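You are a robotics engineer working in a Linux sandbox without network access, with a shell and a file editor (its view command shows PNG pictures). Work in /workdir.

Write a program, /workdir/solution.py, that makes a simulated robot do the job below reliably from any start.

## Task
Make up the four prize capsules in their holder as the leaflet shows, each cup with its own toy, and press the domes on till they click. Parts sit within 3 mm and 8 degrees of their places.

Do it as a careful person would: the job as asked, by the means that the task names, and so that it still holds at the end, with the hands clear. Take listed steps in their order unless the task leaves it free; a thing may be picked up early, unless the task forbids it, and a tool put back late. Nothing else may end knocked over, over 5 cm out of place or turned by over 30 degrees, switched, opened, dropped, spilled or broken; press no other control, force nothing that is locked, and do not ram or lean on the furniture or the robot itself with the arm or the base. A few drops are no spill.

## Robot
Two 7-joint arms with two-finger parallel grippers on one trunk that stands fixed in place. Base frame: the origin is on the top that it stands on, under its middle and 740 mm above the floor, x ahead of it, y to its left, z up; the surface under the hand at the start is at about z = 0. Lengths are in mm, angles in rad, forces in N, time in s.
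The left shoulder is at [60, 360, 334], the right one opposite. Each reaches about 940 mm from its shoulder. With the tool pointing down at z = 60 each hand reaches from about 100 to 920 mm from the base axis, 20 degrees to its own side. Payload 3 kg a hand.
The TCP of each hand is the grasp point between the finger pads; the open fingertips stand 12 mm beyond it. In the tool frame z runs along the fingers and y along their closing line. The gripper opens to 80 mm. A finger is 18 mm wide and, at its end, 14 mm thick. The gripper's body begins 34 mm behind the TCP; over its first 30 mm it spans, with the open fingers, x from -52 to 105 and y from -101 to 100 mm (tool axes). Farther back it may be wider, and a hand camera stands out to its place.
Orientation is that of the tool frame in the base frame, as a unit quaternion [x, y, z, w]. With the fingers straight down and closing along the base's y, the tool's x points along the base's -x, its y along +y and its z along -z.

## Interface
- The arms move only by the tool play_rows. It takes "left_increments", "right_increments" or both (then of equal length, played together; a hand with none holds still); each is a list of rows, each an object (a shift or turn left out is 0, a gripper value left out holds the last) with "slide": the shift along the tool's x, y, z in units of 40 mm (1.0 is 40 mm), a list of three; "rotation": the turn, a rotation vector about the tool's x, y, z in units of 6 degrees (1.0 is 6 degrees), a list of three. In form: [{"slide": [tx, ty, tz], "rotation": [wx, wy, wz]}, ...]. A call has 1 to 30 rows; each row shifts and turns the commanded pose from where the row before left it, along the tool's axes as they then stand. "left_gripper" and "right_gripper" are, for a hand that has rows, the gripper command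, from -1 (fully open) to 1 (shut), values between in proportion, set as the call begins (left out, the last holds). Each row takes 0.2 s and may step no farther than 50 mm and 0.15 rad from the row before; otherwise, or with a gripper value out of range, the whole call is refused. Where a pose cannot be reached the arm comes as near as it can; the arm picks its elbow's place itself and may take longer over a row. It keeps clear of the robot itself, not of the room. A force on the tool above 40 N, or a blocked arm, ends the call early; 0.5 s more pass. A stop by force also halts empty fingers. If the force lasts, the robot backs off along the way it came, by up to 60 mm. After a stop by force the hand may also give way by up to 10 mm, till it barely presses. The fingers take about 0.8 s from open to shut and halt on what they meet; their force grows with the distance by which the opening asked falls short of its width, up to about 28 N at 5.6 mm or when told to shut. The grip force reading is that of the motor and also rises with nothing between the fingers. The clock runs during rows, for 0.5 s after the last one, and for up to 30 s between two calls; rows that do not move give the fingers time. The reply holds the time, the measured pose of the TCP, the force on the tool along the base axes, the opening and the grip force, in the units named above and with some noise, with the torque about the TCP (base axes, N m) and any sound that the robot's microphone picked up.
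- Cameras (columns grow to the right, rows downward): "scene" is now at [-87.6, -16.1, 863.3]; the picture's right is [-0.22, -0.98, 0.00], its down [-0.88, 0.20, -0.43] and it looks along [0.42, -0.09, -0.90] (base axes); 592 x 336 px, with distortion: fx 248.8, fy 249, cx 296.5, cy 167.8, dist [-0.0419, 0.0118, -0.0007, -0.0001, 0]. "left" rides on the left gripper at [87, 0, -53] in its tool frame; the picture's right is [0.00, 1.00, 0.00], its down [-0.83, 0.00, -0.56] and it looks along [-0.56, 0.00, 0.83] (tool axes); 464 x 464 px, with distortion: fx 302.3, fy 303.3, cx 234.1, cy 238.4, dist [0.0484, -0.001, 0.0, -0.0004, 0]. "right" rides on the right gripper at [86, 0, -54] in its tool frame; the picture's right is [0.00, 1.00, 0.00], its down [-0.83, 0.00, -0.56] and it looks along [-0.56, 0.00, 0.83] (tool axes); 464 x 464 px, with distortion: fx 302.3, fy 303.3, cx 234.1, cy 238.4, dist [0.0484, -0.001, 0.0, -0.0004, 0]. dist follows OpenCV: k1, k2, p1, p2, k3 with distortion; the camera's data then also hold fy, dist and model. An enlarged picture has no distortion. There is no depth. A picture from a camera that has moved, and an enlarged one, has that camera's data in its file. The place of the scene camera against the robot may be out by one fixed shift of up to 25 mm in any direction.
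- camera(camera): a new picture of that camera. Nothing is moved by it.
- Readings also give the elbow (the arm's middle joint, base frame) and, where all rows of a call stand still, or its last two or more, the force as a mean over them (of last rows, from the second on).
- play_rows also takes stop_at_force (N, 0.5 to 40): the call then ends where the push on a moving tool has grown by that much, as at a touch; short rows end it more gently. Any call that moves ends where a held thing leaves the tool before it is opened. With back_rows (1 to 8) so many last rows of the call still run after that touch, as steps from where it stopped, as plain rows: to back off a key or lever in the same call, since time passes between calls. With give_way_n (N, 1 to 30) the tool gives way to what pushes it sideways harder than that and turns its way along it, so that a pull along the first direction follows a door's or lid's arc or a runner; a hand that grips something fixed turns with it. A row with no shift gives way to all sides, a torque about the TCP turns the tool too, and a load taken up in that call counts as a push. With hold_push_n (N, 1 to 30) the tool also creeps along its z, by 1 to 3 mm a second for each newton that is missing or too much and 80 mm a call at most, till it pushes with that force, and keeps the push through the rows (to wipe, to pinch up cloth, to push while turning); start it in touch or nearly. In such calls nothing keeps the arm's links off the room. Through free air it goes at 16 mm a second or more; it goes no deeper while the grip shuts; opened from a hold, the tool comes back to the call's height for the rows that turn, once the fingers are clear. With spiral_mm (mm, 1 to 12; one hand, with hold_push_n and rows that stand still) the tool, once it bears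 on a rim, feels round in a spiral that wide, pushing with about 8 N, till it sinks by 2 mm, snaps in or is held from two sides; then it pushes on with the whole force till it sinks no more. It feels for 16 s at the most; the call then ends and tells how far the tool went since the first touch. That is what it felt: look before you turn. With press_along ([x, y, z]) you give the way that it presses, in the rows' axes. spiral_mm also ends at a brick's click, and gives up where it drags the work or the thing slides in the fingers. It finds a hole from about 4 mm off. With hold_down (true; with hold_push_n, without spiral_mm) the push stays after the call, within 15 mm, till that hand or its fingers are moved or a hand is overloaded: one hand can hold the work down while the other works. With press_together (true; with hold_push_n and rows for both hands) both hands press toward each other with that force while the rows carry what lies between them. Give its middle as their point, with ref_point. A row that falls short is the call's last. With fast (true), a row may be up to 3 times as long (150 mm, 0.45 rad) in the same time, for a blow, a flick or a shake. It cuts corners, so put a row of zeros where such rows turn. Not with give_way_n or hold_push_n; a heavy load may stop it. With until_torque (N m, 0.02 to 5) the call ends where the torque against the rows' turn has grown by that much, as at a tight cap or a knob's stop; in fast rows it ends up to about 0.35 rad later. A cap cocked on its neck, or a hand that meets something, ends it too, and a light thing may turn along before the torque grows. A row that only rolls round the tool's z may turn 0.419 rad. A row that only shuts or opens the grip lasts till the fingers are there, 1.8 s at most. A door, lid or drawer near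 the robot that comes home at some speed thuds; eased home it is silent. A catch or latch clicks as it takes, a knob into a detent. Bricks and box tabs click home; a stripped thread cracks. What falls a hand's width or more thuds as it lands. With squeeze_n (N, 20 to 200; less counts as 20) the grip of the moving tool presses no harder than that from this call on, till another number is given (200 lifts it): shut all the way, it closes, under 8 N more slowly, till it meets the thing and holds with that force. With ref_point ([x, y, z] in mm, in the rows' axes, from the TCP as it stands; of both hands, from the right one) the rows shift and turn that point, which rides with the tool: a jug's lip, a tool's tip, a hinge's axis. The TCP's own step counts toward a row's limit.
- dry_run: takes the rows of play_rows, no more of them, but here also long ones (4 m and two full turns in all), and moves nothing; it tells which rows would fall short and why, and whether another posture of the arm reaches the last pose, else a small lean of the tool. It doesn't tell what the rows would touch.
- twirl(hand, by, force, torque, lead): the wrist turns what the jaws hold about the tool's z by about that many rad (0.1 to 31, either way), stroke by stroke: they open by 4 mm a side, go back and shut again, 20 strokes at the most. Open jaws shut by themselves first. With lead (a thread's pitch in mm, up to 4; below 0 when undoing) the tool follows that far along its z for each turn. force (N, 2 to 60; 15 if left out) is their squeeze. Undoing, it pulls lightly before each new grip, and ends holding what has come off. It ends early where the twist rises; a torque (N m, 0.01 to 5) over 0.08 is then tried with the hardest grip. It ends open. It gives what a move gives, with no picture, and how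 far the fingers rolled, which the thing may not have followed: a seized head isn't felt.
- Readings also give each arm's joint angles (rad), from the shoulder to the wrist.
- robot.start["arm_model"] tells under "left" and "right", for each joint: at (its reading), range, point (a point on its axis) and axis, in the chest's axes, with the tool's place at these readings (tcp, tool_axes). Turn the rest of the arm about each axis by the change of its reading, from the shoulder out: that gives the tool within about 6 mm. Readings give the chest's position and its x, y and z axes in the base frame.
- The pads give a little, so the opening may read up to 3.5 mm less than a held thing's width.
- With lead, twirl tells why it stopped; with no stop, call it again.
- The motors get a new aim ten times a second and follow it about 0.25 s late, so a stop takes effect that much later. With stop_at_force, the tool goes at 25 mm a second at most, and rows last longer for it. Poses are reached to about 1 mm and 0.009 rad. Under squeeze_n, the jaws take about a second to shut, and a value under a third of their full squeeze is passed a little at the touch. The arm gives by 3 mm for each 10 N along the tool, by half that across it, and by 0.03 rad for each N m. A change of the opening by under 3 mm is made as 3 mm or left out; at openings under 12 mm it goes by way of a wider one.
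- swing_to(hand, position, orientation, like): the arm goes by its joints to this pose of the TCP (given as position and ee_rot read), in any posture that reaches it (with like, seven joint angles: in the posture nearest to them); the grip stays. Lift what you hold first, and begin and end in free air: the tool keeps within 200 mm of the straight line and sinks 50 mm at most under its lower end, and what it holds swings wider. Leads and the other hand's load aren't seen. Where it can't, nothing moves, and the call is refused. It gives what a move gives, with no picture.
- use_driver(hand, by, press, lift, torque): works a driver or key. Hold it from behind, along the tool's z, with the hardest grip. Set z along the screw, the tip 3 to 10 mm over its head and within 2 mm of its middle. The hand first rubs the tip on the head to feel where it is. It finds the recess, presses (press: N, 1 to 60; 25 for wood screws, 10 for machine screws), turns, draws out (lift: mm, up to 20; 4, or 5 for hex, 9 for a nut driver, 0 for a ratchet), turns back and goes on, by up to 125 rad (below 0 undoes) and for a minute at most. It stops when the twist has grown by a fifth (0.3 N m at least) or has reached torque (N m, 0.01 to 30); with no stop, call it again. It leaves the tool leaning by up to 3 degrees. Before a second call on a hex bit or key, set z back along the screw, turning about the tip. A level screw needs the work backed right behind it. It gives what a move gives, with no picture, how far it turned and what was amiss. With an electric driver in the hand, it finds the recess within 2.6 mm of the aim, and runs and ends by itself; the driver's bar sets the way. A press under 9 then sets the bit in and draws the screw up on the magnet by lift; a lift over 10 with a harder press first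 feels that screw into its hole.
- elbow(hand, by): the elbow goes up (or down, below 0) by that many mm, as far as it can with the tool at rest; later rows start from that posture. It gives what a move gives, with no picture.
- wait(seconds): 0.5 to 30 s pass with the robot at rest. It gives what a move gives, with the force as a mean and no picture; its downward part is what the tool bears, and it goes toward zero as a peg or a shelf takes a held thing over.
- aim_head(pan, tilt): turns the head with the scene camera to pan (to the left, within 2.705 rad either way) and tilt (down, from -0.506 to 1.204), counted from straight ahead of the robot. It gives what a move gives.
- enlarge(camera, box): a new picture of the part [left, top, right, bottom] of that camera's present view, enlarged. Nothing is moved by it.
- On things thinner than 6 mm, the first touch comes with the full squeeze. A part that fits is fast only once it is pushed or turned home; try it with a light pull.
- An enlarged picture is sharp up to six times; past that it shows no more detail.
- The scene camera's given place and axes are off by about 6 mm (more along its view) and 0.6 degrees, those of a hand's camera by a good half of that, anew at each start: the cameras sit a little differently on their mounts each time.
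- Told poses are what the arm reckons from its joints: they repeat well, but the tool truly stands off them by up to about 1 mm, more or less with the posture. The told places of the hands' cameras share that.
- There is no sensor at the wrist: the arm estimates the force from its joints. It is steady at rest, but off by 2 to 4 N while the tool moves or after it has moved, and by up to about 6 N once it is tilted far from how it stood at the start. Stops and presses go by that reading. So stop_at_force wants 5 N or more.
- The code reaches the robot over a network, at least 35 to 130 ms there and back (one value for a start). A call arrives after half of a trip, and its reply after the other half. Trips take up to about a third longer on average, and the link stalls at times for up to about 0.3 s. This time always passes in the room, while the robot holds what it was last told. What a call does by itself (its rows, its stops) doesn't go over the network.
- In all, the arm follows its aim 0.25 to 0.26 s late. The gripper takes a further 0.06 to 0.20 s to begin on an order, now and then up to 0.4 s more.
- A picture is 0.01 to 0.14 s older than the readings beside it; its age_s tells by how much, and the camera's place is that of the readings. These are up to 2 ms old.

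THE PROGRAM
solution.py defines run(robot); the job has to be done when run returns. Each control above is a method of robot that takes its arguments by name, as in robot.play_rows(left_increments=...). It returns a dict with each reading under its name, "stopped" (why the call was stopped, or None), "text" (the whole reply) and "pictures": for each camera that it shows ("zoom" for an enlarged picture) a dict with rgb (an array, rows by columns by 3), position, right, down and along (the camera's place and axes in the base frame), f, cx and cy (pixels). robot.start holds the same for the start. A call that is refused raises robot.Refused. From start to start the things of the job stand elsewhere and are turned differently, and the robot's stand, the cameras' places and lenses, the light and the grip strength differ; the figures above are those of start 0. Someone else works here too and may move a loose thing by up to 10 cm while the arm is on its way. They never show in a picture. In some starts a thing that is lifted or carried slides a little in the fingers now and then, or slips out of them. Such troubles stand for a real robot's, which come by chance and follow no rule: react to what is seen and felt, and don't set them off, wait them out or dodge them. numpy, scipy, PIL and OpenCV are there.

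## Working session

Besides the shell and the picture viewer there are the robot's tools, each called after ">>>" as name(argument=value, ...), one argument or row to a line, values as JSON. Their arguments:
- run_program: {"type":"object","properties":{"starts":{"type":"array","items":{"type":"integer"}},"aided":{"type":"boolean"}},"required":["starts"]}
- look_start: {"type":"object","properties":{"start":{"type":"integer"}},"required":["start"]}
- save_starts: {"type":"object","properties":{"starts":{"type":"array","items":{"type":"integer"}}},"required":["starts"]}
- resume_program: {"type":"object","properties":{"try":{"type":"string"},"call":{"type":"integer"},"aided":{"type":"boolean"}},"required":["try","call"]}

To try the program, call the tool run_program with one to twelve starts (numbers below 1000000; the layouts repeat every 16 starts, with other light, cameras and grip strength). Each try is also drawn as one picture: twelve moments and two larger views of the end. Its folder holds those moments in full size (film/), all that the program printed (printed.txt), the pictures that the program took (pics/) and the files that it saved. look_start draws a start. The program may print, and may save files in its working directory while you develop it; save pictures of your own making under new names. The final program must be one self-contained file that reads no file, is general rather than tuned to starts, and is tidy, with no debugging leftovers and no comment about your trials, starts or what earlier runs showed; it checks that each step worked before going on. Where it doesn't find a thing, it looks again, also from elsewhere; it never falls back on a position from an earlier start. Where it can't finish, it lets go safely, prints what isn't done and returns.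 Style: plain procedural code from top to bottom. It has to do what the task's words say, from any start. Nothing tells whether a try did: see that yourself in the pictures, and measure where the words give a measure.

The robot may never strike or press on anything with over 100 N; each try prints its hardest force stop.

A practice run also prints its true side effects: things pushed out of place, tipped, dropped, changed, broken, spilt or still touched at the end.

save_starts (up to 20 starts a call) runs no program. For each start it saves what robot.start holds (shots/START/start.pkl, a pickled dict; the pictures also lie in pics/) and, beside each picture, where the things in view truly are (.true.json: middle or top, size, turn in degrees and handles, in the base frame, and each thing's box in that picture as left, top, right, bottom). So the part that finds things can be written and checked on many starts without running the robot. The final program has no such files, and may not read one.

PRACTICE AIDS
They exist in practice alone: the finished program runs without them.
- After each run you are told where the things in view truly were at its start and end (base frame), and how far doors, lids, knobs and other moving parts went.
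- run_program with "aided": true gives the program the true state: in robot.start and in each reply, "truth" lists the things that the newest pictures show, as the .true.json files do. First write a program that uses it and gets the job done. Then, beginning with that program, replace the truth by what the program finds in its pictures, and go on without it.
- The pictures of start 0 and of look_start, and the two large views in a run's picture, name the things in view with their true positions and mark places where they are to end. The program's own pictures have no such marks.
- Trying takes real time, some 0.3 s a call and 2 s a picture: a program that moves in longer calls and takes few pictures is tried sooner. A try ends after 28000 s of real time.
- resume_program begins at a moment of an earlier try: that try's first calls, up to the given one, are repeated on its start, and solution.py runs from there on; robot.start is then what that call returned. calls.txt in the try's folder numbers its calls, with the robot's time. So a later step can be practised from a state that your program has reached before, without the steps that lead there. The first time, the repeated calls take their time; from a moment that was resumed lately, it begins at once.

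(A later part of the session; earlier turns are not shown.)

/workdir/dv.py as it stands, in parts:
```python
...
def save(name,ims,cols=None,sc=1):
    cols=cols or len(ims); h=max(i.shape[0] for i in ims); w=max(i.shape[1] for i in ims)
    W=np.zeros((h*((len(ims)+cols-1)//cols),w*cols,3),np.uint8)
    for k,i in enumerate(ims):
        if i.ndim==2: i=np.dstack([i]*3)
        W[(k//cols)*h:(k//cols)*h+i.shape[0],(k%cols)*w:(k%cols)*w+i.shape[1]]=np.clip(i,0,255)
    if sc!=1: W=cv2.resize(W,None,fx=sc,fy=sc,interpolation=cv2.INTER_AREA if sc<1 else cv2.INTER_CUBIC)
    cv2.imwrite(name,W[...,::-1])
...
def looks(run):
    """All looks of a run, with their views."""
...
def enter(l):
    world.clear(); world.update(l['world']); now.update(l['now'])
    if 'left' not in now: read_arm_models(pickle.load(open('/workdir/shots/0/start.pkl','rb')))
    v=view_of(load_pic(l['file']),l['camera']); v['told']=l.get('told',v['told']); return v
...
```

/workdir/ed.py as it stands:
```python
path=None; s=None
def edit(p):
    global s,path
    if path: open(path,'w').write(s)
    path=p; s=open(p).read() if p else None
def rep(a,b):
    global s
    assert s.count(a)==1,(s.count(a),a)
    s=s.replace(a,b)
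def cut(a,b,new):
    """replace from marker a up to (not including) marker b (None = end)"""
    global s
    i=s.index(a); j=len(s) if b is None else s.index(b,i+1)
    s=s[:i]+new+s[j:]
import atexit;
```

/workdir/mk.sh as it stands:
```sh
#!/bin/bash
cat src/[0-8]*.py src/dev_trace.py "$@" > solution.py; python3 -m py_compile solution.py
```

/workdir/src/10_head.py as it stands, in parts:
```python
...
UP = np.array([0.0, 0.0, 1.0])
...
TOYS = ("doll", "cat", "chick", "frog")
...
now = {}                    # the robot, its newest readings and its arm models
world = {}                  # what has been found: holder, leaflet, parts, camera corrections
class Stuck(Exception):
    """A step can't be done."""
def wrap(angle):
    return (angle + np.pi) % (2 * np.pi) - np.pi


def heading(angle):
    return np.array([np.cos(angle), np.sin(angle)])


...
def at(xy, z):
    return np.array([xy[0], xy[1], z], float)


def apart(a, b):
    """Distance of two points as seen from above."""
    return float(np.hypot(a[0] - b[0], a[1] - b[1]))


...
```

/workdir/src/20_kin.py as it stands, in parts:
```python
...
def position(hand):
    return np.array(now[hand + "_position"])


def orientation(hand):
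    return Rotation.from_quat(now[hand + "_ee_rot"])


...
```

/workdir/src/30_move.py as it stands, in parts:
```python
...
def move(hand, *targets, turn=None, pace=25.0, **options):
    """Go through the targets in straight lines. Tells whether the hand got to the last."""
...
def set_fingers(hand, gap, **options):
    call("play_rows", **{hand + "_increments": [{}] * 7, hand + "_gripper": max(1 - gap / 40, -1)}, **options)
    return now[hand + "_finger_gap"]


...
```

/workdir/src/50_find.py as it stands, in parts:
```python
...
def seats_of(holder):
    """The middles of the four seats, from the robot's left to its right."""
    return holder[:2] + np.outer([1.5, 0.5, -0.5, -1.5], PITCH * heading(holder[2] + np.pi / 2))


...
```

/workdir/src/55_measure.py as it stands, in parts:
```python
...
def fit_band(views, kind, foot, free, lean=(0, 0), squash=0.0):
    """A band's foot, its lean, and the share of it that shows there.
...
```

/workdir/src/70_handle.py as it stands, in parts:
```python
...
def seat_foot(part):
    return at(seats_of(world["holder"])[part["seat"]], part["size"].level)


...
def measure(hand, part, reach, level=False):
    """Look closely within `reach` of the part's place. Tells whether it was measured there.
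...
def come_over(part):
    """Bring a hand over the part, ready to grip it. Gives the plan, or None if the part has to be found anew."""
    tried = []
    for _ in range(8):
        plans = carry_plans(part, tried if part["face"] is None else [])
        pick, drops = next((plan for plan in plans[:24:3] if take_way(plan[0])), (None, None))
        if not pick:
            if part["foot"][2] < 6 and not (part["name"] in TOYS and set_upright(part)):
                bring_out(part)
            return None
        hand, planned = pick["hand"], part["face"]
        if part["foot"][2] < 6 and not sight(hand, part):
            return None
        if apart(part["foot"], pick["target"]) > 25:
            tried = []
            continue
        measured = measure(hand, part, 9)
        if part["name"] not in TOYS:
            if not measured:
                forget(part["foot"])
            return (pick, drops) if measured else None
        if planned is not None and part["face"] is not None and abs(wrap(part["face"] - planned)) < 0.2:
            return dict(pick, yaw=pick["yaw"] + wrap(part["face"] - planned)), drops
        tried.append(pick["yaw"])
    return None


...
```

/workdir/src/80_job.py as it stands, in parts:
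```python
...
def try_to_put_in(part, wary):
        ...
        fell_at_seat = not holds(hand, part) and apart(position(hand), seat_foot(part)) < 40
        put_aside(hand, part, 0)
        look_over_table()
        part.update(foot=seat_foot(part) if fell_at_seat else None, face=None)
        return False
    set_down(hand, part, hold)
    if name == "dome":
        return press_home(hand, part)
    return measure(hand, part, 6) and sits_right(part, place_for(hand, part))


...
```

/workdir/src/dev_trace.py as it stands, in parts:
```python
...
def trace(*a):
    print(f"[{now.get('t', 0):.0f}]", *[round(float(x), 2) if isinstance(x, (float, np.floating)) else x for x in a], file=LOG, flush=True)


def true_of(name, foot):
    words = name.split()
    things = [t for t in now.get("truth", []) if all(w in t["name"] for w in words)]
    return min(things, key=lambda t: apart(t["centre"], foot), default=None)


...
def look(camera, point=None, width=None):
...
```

View /workdir/tmp.png

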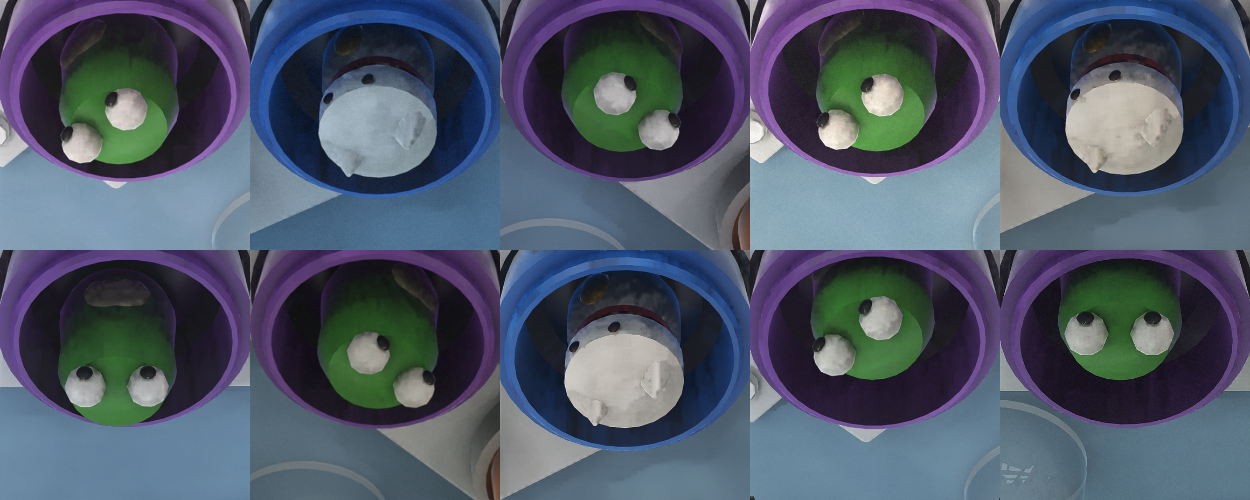

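```bash
cd /workdir && cat > p.py <<'E'
from ed import *
edit('src/70_handle.py')
cut('''        if planned is not None and part["face"] is not None and abs''','''    return None


def holds''','''        if part["foot"][2] > 6 and not measured:
            part["failed"].append(pick["yaw"])
        elif planned is not None and part["face"] is not None and abs(wrap(part["face"] - planned)) < 0.2:
            return dict(pick, yaw=pick["yaw"] + wrap(part["face"] - planned)), drops
        tried.append(pick["yaw"])
''')
edit('src/80_job.py')
rep('measure(hand, part, 6) and','measure(hand, part, 9) and')
edit(None)
E
python3 p.py; cat > e27.py <<'E'


plain_carry, plain_put_in, DONE, RNG = carry, put_in, set(), []


def carry(hand, part, drops):
    if not RNG:
        RNG.append(np.random.default_rng(int(abs(world["holder"][0] * 1e6)) % 100000))
    rng, key = RNG[0], (part["name"], part["seat"])
    fresh = key not in DONE
    DONE.add(key)
    if not fresh or part["name"] in TOYS:
        return plain_carry(hand, part, drops)
    if not plain_carry(hand, part, drops):
        return False
    while True:
        off = rng.uniform(22, 62) * heading(rng.uniform(0, 6.3))
        if part["name"] != "dome" or min(apart(seat_foot(part)[:2] + off, s) for s in seats_of(world["holder"])) > 30: break
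    move(hand, position(hand) + at(off, 0))
    here = position(hand)
    set_fingers(hand, now[hand + "_finger_gap"] + 7)
    set_fingers(hand, 0)
    look("scene")
    seen = list(now.get("truth", []))
    look(hand)
    now["truth"] = seen + list(now.get("truth", []))
    t = true_of(part["name"], here)
    trace("DROP", part["name"], part["seat"], (here - seat_foot(part)).round(), "->", t and (np.array(t["centre"]) - at(seat_foot(part), 0)).round(), t and t["tilt"])
    return False


def put_in(name, seat):
    if (name, seat, 1) in DONE: raise Stuck("dev once")
    DONE.add((name, seat, 1))
    return plain_put_in(name, seat)
E
./mk.sh e27.py; cat > sh.sh <<'E'
#!/bin/bash
for f in runs/$1*/trace.txt; do echo "## $f"; grep -a "DROP\|NOTE\|BRING\|STOPPED\|POSE\|TURN\|refused\|ASIDE" $f | sed 's/; the commanded.*//; s/  */ /g; s/yaw err.*//' | cut -c1-${2:-135} | head -${3:-45}; done
E
chmod +x sh.sh
```

```text
(no output)
```

>>> run_program(
  starts=[58],
  aided=true,
)

```text
start 58: the program ran to its end; ended at 1414 s after 896 calls; force stops 0; side effects: none; picture: runs/054_start58/film.png
truly, at the start (base frame, mm): pink capsule cup middle [257.0, 98.0, 13.0], turned -170.0 degrees; toy doll middle [469.0, -59.0, 16.0], turned -37.0 degrees; blue capsule cup middle [320.0, 425.0, 13.0], turned -54.0 degrees; toy cat middle [456.0, 64.0, 18.0], turned -99.0 degrees; orange capsule cup middle [436.0, 255.0, 13.0], turned 116.0 degrees; toy chick middle [422.0, -129.0, 16.0], turned -62.0 degrees; purple capsule cup middle [189.0, 218.0, 13.0], turned 127.0 degrees; toy frog middle [148.0, 38.0, 15.0], turned -135.0 degrees; clear capsule dome middle [425.0, -420.0, 16.0], turned 149.0 degrees; clear capsule dome middle [173.0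, -211.0, 16.0], turned 71.0 degrees; clear capsule dome middle [267.0, -167.0, 16.0], turned -180.0 degrees; clear capsule dome middle [269.0, -301.0, 16.0], turned 69.0 degrees; capsule leaflet middle [623.0, -8.0, 133.0], turned -88.0 degrees
truly, at the end (base frame, mm): pink capsule cup middle [340.0, 90.0, 25.0], turned 92.0 degrees; toy doll middle [340.0, 90.0, 32.0], turned -90.0 degrees; blue capsule cup middle [339.0, 10.0, 25.0], turned 81.0 degrees; toy cat middle [340.0, 10.0, 34.0], turned -90.0 degrees; orange capsule cup middle [340.0, -70.0, 25.0], turned 67.0 degrees; toy chick middle [341.0, -70.0, 32.0], turned -91.0 degrees; purple capsule cup middle [340.0, -150.0, 25.0], turned -103.0 degrees; toy frog middle [341.0, -150.0, 31.0], turned -91.0 degrees; clear capsule dome middle [340.0, -70.0, 50.0], turned -149.0 degrees; clear capsule dome middle [388.0, -20.0, 27.0], turned 118.0 degrees; clear capsule dome middle [340.0, 90.0, 50.0], turned -114.0 degrees; clear capsule dome middle [339.0, 10.0, 50.0], turned 55.0 degrees
Not done: capsule 4 from the left lacks its dome. The dome: dev once.
```

```bash
cd /workdir && ./sh.sh 054
```

```text
## runs/054_start58/trace.txt
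[76] DROP pink cup 0 [ 37. -38. 58.] -> [108. -61. 13.] 180
[106] POSE pink cup [461.35 45.35 -5.79] None (45.596396487065945, 0.24537037037037038) | err [13.35 15.35 -5.79] tilt 180
[138] TURN pink cup 0.6 48.5
[145] ASIDE [299.8 219.6 115.2] [-1.33 1.03 1.04 2.57 0.04 1.23 0.84] 48.5
[176] POSE pink cup [312.14 229.25 0.14] None (0.3477033913506843, 0.8796296296296297) | err [0.14 1.25 0.14] tilt 0
[244] DROP blue cup 1 [ 12. -39. 60.] -> [ 12. -38. 34.] 0
[269] POSE blue cup [351.79 -26.62 21.19] None (0.28677872242517793, 0.9861111111111112) | err [-0.21 0.38 0.19] tilt 0
[323] DROP orange cup 2 [11. 47. 60.] -> [77. 56. 13.] 0
[354] POSE orange cup [417.04 -12.31 0.55] None (0.8631060957410848, 0.75) | err [0.04 0.69 0.55] tilt 0
[413] DROP purple cup 3 [-27. -51. 60.] -> [ -26. -125. 13.] 180
[434] POSE purple cup [ 312.58 -275.32 1.39] None (41.016189426406875, 0.24537037037037038) | err [-1.42 -1.32 1.39] tilt 180
[456] TURN purple cup 0.6 48.5
[465] ASIDE [ 339.6 -420.3 114.8] [1.03 1. 0.19 1.38 2.48 0.7 0.31] 48.5
[501] POSE purple cup [ 345.47 -409.42 0.67] None (0.7643901950305084, 0.7129629629629629) | err [ 0.47 -0.42 0.67] tilt 0
[704] DROP dome 0 [42. 7. 40.] -> [152. -32. 16.] 0
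[739] POSE dome [492.09 59.37 0.18] None (1.2298616375288658, 0.7268518518518519) | err [0.09 0.37 0.18] tilt 0
[818] DROP dome 1 [ 33. -35. 55.] -> [ 47. -30. 27.] 30
[840] POSE dome [379.53 -17.12 13.63] None (30.8079017861544, 0.6087962962962963) | err [-7.47 1.88 18.63] tilt 30
[840] NOTE no way [380.28 -17.28 0.05]
[866] POSE dome [ 268.32 -301.06 -0.08] None (0.89791426570303, 0.6990740740740741) | err [-0.68 -0.06 -0.08] tilt 0
[934] POSE dome [380.49 -17.88 13.66] None (30.29718315870111, 0.6296296296296297) | err [-7.51 2.12 18.66] tilt 29
[934] NOTE no way [381.22 -18.05 0.29]
[974] DROP dome 2 [-16. -34. 56.] -> [-112. -57. 16.] 168
[1007] POSE dome [ 227.11 -124.4 29.23] None (9.413540470010147, 0.42592592592592593) | err [-0.89 1.6 35.23] tilt 168
[1030] TURN dome 0.6 47.5
[1038] refused it found no way there; nothing moved
[1046] ASIDE [ 200.1 -100. 114.9] [ 1.31 0.35 -0.19 2.72 2.69 1.42 0.09] 47.5
[1078] POSE dome [199.56 -76.37 0.32] None (0.9334554388363575, 0.7013888888888888) | err [-0.44 -0.37 0.32] tilt 0
[1116] NOTE cocked
[1142] NOTE cocked
[1166] NOTE cocked
[1193] NOTE cocked
[1221] NOTE cocked
[1245] NOTE cocked
[1299] POSE dome [381.02 -18.16 13.16] None (29.74172253991154, 0.5902777777777778) | err [-6.98 1.84 18.16] tilt 29
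[1299] NOTE no way [381.74 -18.32 0.01]
[1409] NOTE stuck dome no arm can get to it
[1409] NOTE stuck dome dev once
[1409] NOTE stuck dome dev once
```

```bash
cd /workdir
awk '/^\[1078\] POSE/{p=1} /^\[1299\]/{p=0} p' runs/054_start58/trace.txt | grep -a "under\|held\|over dome\|down\|on seat\|cocked\|capsule\|TRUE" | sed 's/  */ /g' | cut -c1-150 | head -50; cat > t_x.py <<'E'
from dv import *
L=looks('runs/054_start58')
ims=[cv2.resize(enter(l)['rgb'],(300,300)) for l in L if (l['by']=='dome_on_seat' and 1100<l['now']['t']<1300)][:8:2]
ims+=[cv2.resize(enter(l)['rgb'],(300,300)) for l in L if (l['by']=='views_round' and 820<l['now']['t']<840)]
save('tmp.png',ims,cols=4)
E
python3 t_x.py
```

```text
[1103] under cup [ 0.03 -2.35 0.06] 0.96
[1103] held (3, 0.1) 0.0 [ 0.02 0.11 -0.05] [0. 0.] 0.73
[1103] over dome [340.35 -69.41 54.35] None 0 | err [ 0.35 -1.41 -0.65] tilt 0
[1109] down [ 0.31 -0.08 4.78] None 52.1
[1116] dome on seat [ 0.46 -1.68 1.83] [ 0.44 -3.26] 0.44
[1116] NOTE cocked
[1130] under cup [-0.43 -2.09 0.08] 0.96
[1130] held (3, 0.1) 0.0 [ 0.03 0.13 -0. ] [0. 0.] 0.71
[1130] over dome [339.82 -69.26 54.04] None 0 | err [-0.18 -1.26 0.04] tilt 0
[1135] down [-0.4 0.12 5.75] None 52.1
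[1142] dome on seat [-0.22 -1.3 2.43] [ 1.03 -2.47] 0.44
[1142] NOTE cocked
[1156] under cup [-0.48 -1.95 0.01] 0.96
[1156] held (3, 0.1) 0.0 [0.02 0.13 0.02] [0. 0.] 0.76
[1156] over dome [340.31 -69.06 54.32] None 0 | err [ 0.31 -1.06 -0.68] tilt 0
[1159] down [ 0.08 -0.23 5.2 ] None 52.2
[1166] dome on seat [ 0.1 -1.19 2.39] [ 0.88 -2.24] 0.47
[1166] NOTE cocked
[1180] under cup [-0.32 -1.85 0.21] 0.97
[1180] held (3, 0.1) 0.0 [ 0.04 0.13 -0.1 ] [0. 0.] 0.75
[1180] over dome [340.31 -68.86 54.54] None 0 | err [ 0.31 -0.86 -0.46] tilt 0
[1186] down [0.32 0.17 5.73] None 52.2
[1193] dome on seat [-0.01 -1.78 2.36] [ 0.41 -3.55] 0.46
[1193] NOTE cocked
[1207] under cup [-0.37 -1.96 -0.02] 0.97
[1207] held (3, 0.1) 0.0 [ 0.03 0.13 -0.01] [0. 0.] 0.76
[1207] over dome [340.19 -69.27 54.35] None 0 | err [ 0.19 -1.27 -0.65] tilt 0
[1214] down [-0.16 -0.22 5.46] None 52.2
[1221] dome on seat [ 0.1 -1.07 1.83] [ 0.89 -1.85] 0.48
[1221] NOTE cocked
[1236] under cup [-0.38 -1.52 -0.12] 0.96
[1236] held (3, 0.1) 0.0 [-0. 0.11 -0.15] [0. 0.] 0.71
[1236] over dome [340.28 -69.18 54.69] None 0 | err [ 0.28 -1.18 -0.31] tilt 0
[1238] down [ 0.35 -0.08 5.62] None 52.1
[1245] dome on seat [-0.04 -1.4 2.07] [ 0.61 -2.54] 0.44
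[1245] NOTE cocked
[1259] under cup [-0.1 -1.83 -0.13] 0.94
[1259] held (3, 0.1) 0.0 [0.05 0.09 0.39] [0. 0.] 0.74
[1259] over dome [340.39 -69.43 54.07] None 0 | err [ 0.39 -1.43 -0.93] tilt 0
[1263] down [ 0.48 -0.22 4.99] None 51.7
[1269] dome on seat [-0.43 -2.36 0.63] [-0.23 0.04] 0.6
[1287] dome on seat [ 0.16 -2.63 -1.27] [-0.29 0.17] 0.68
[1288] capsule True [ 0.59 -0.28 -1.89]
[1288] TRUE [('cup', array([ 0.09, -1.02, 25. ]), 67.0, 0), ('chick', array([ 1.09, -1.02, 32. ]), -91.0, 0), ('dome', array([ 0.09, -1.02, 50. ]), -1
```

View /workdir/tmp.png

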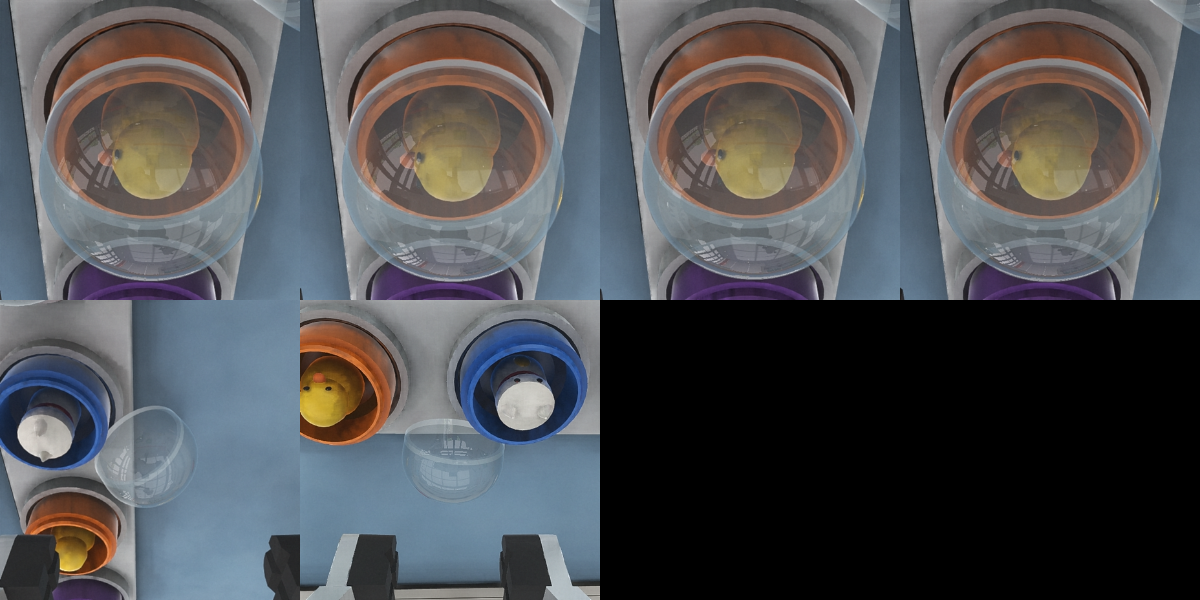

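```bash
cd /workdir && cat > t_h3.py <<'E'
from dv import *
out=pickle.load(open('held.pkl','rb'))
ex=[dict(l=l,kind='dome',true=l['part']['foot'],d=np.array([0,0,9])) for l in looks('runs/054_start58') if l['by']=='measure_held' and l['part']['name']=='dome']
xy=float(sys.argv[1])
for kind in ('dome',):
    R=[]
    for x in out+ex:
        if x['kind']!=kind: continue
        l=x['l']; view=enter(l); hand=l['camera']; p=l['part']; inv=orientation(hand).inv()
        squash = 0.73 if kind == "cup" else max(0, 51 - now[hand + "_finger_gap"]) / 2
        a=max((fit_band([view], kind, p["foot"]-s*UP, (0.05,2,0), squash=squash) for s in (0,1.5,3,4.5)),key=lambda f:f[2])
        new=fit_band([view], kind, a[0], (xy,xy,0), squash=squash)
        old=fit_band([view], kind, a[0], (3,3,0.1), squash=squash)
        R.append([*inv.apply(new[0]-p['foot']),new[2],*inv.apply(old[0]-p['foot']),old[2]])
        if x['d'][2]>1.7 or np.abs(new[0]-p['foot']).max()>0.6: print(l['run'][5:],round(now['t']),hand,np.array(R[-1]))
    R=np.array(R); print(kind,np.median(R,0),'\n',R.std(0), np.percentile(R[:,3],[1,5,25]))
E
python3 t_h3.py 0.5
```

```text
049_start42 465 right [-0.03  0.09  3.25  0.4   0.49 -0.11  2.67  0.42]
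052_start54 458 left [ 0.04  0.33  2.79  0.69 -0.07  0.34  2.88  0.73]
052_start55 372 left [ 0.66  0.15  0.22  0.88  0.98  0.17 -0.04  0.9 ]
052_start57 386 left [0.34 0.19 3.26 0.84 0.19 0.18 3.39 0.83]
052_start59 442 right [-0.71  0.18  3.33  0.74 -0.58  0.16  3.22  0.76]
054_start58 765 left [ 0.12  0.22 -0.23  0.73 -0.11  0.24 -0.03  0.77]
054_start58 890 left [-0.04  0.22 -0.05  0.65 -0.08  0.23 -0.03  0.66]
054_start58 1103 left [ 0.07  0.21 -0.08  0.77 -0.02  0.22  0.    0.78]
054_start58 1130 left [ 0.07  0.24 -0.04  0.8  -0.09  0.25  0.09  0.78]
054_start58 1156 left [ 0.02  0.23  0.02  0.76 -0.09  0.24  0.12  0.75]
054_start58 1180 left [ 0.08  0.23 -0.14  0.77  0.03  0.23 -0.09  0.78]
054_start58 1207 left [ 0.09  0.22 -0.06  0.78 -0.01  0.22  0.03  0.79]
054_start58 1236 left [-0.06  0.22 -0.12  0.78 -0.18  0.23 -0.01  0.76]
054_start58 1259 left [0.24 0.17 0.25 0.75 0.17 0.17 0.32 0.75]
dome [ 0.07  0.1  -0.08  0.7  -0.06  0.11  0.01  0.73] 
 [0.17 0.12 0.5  0.1  0.16 0.12 0.46 0.1 ] [0.43 0.51 0.64]
```

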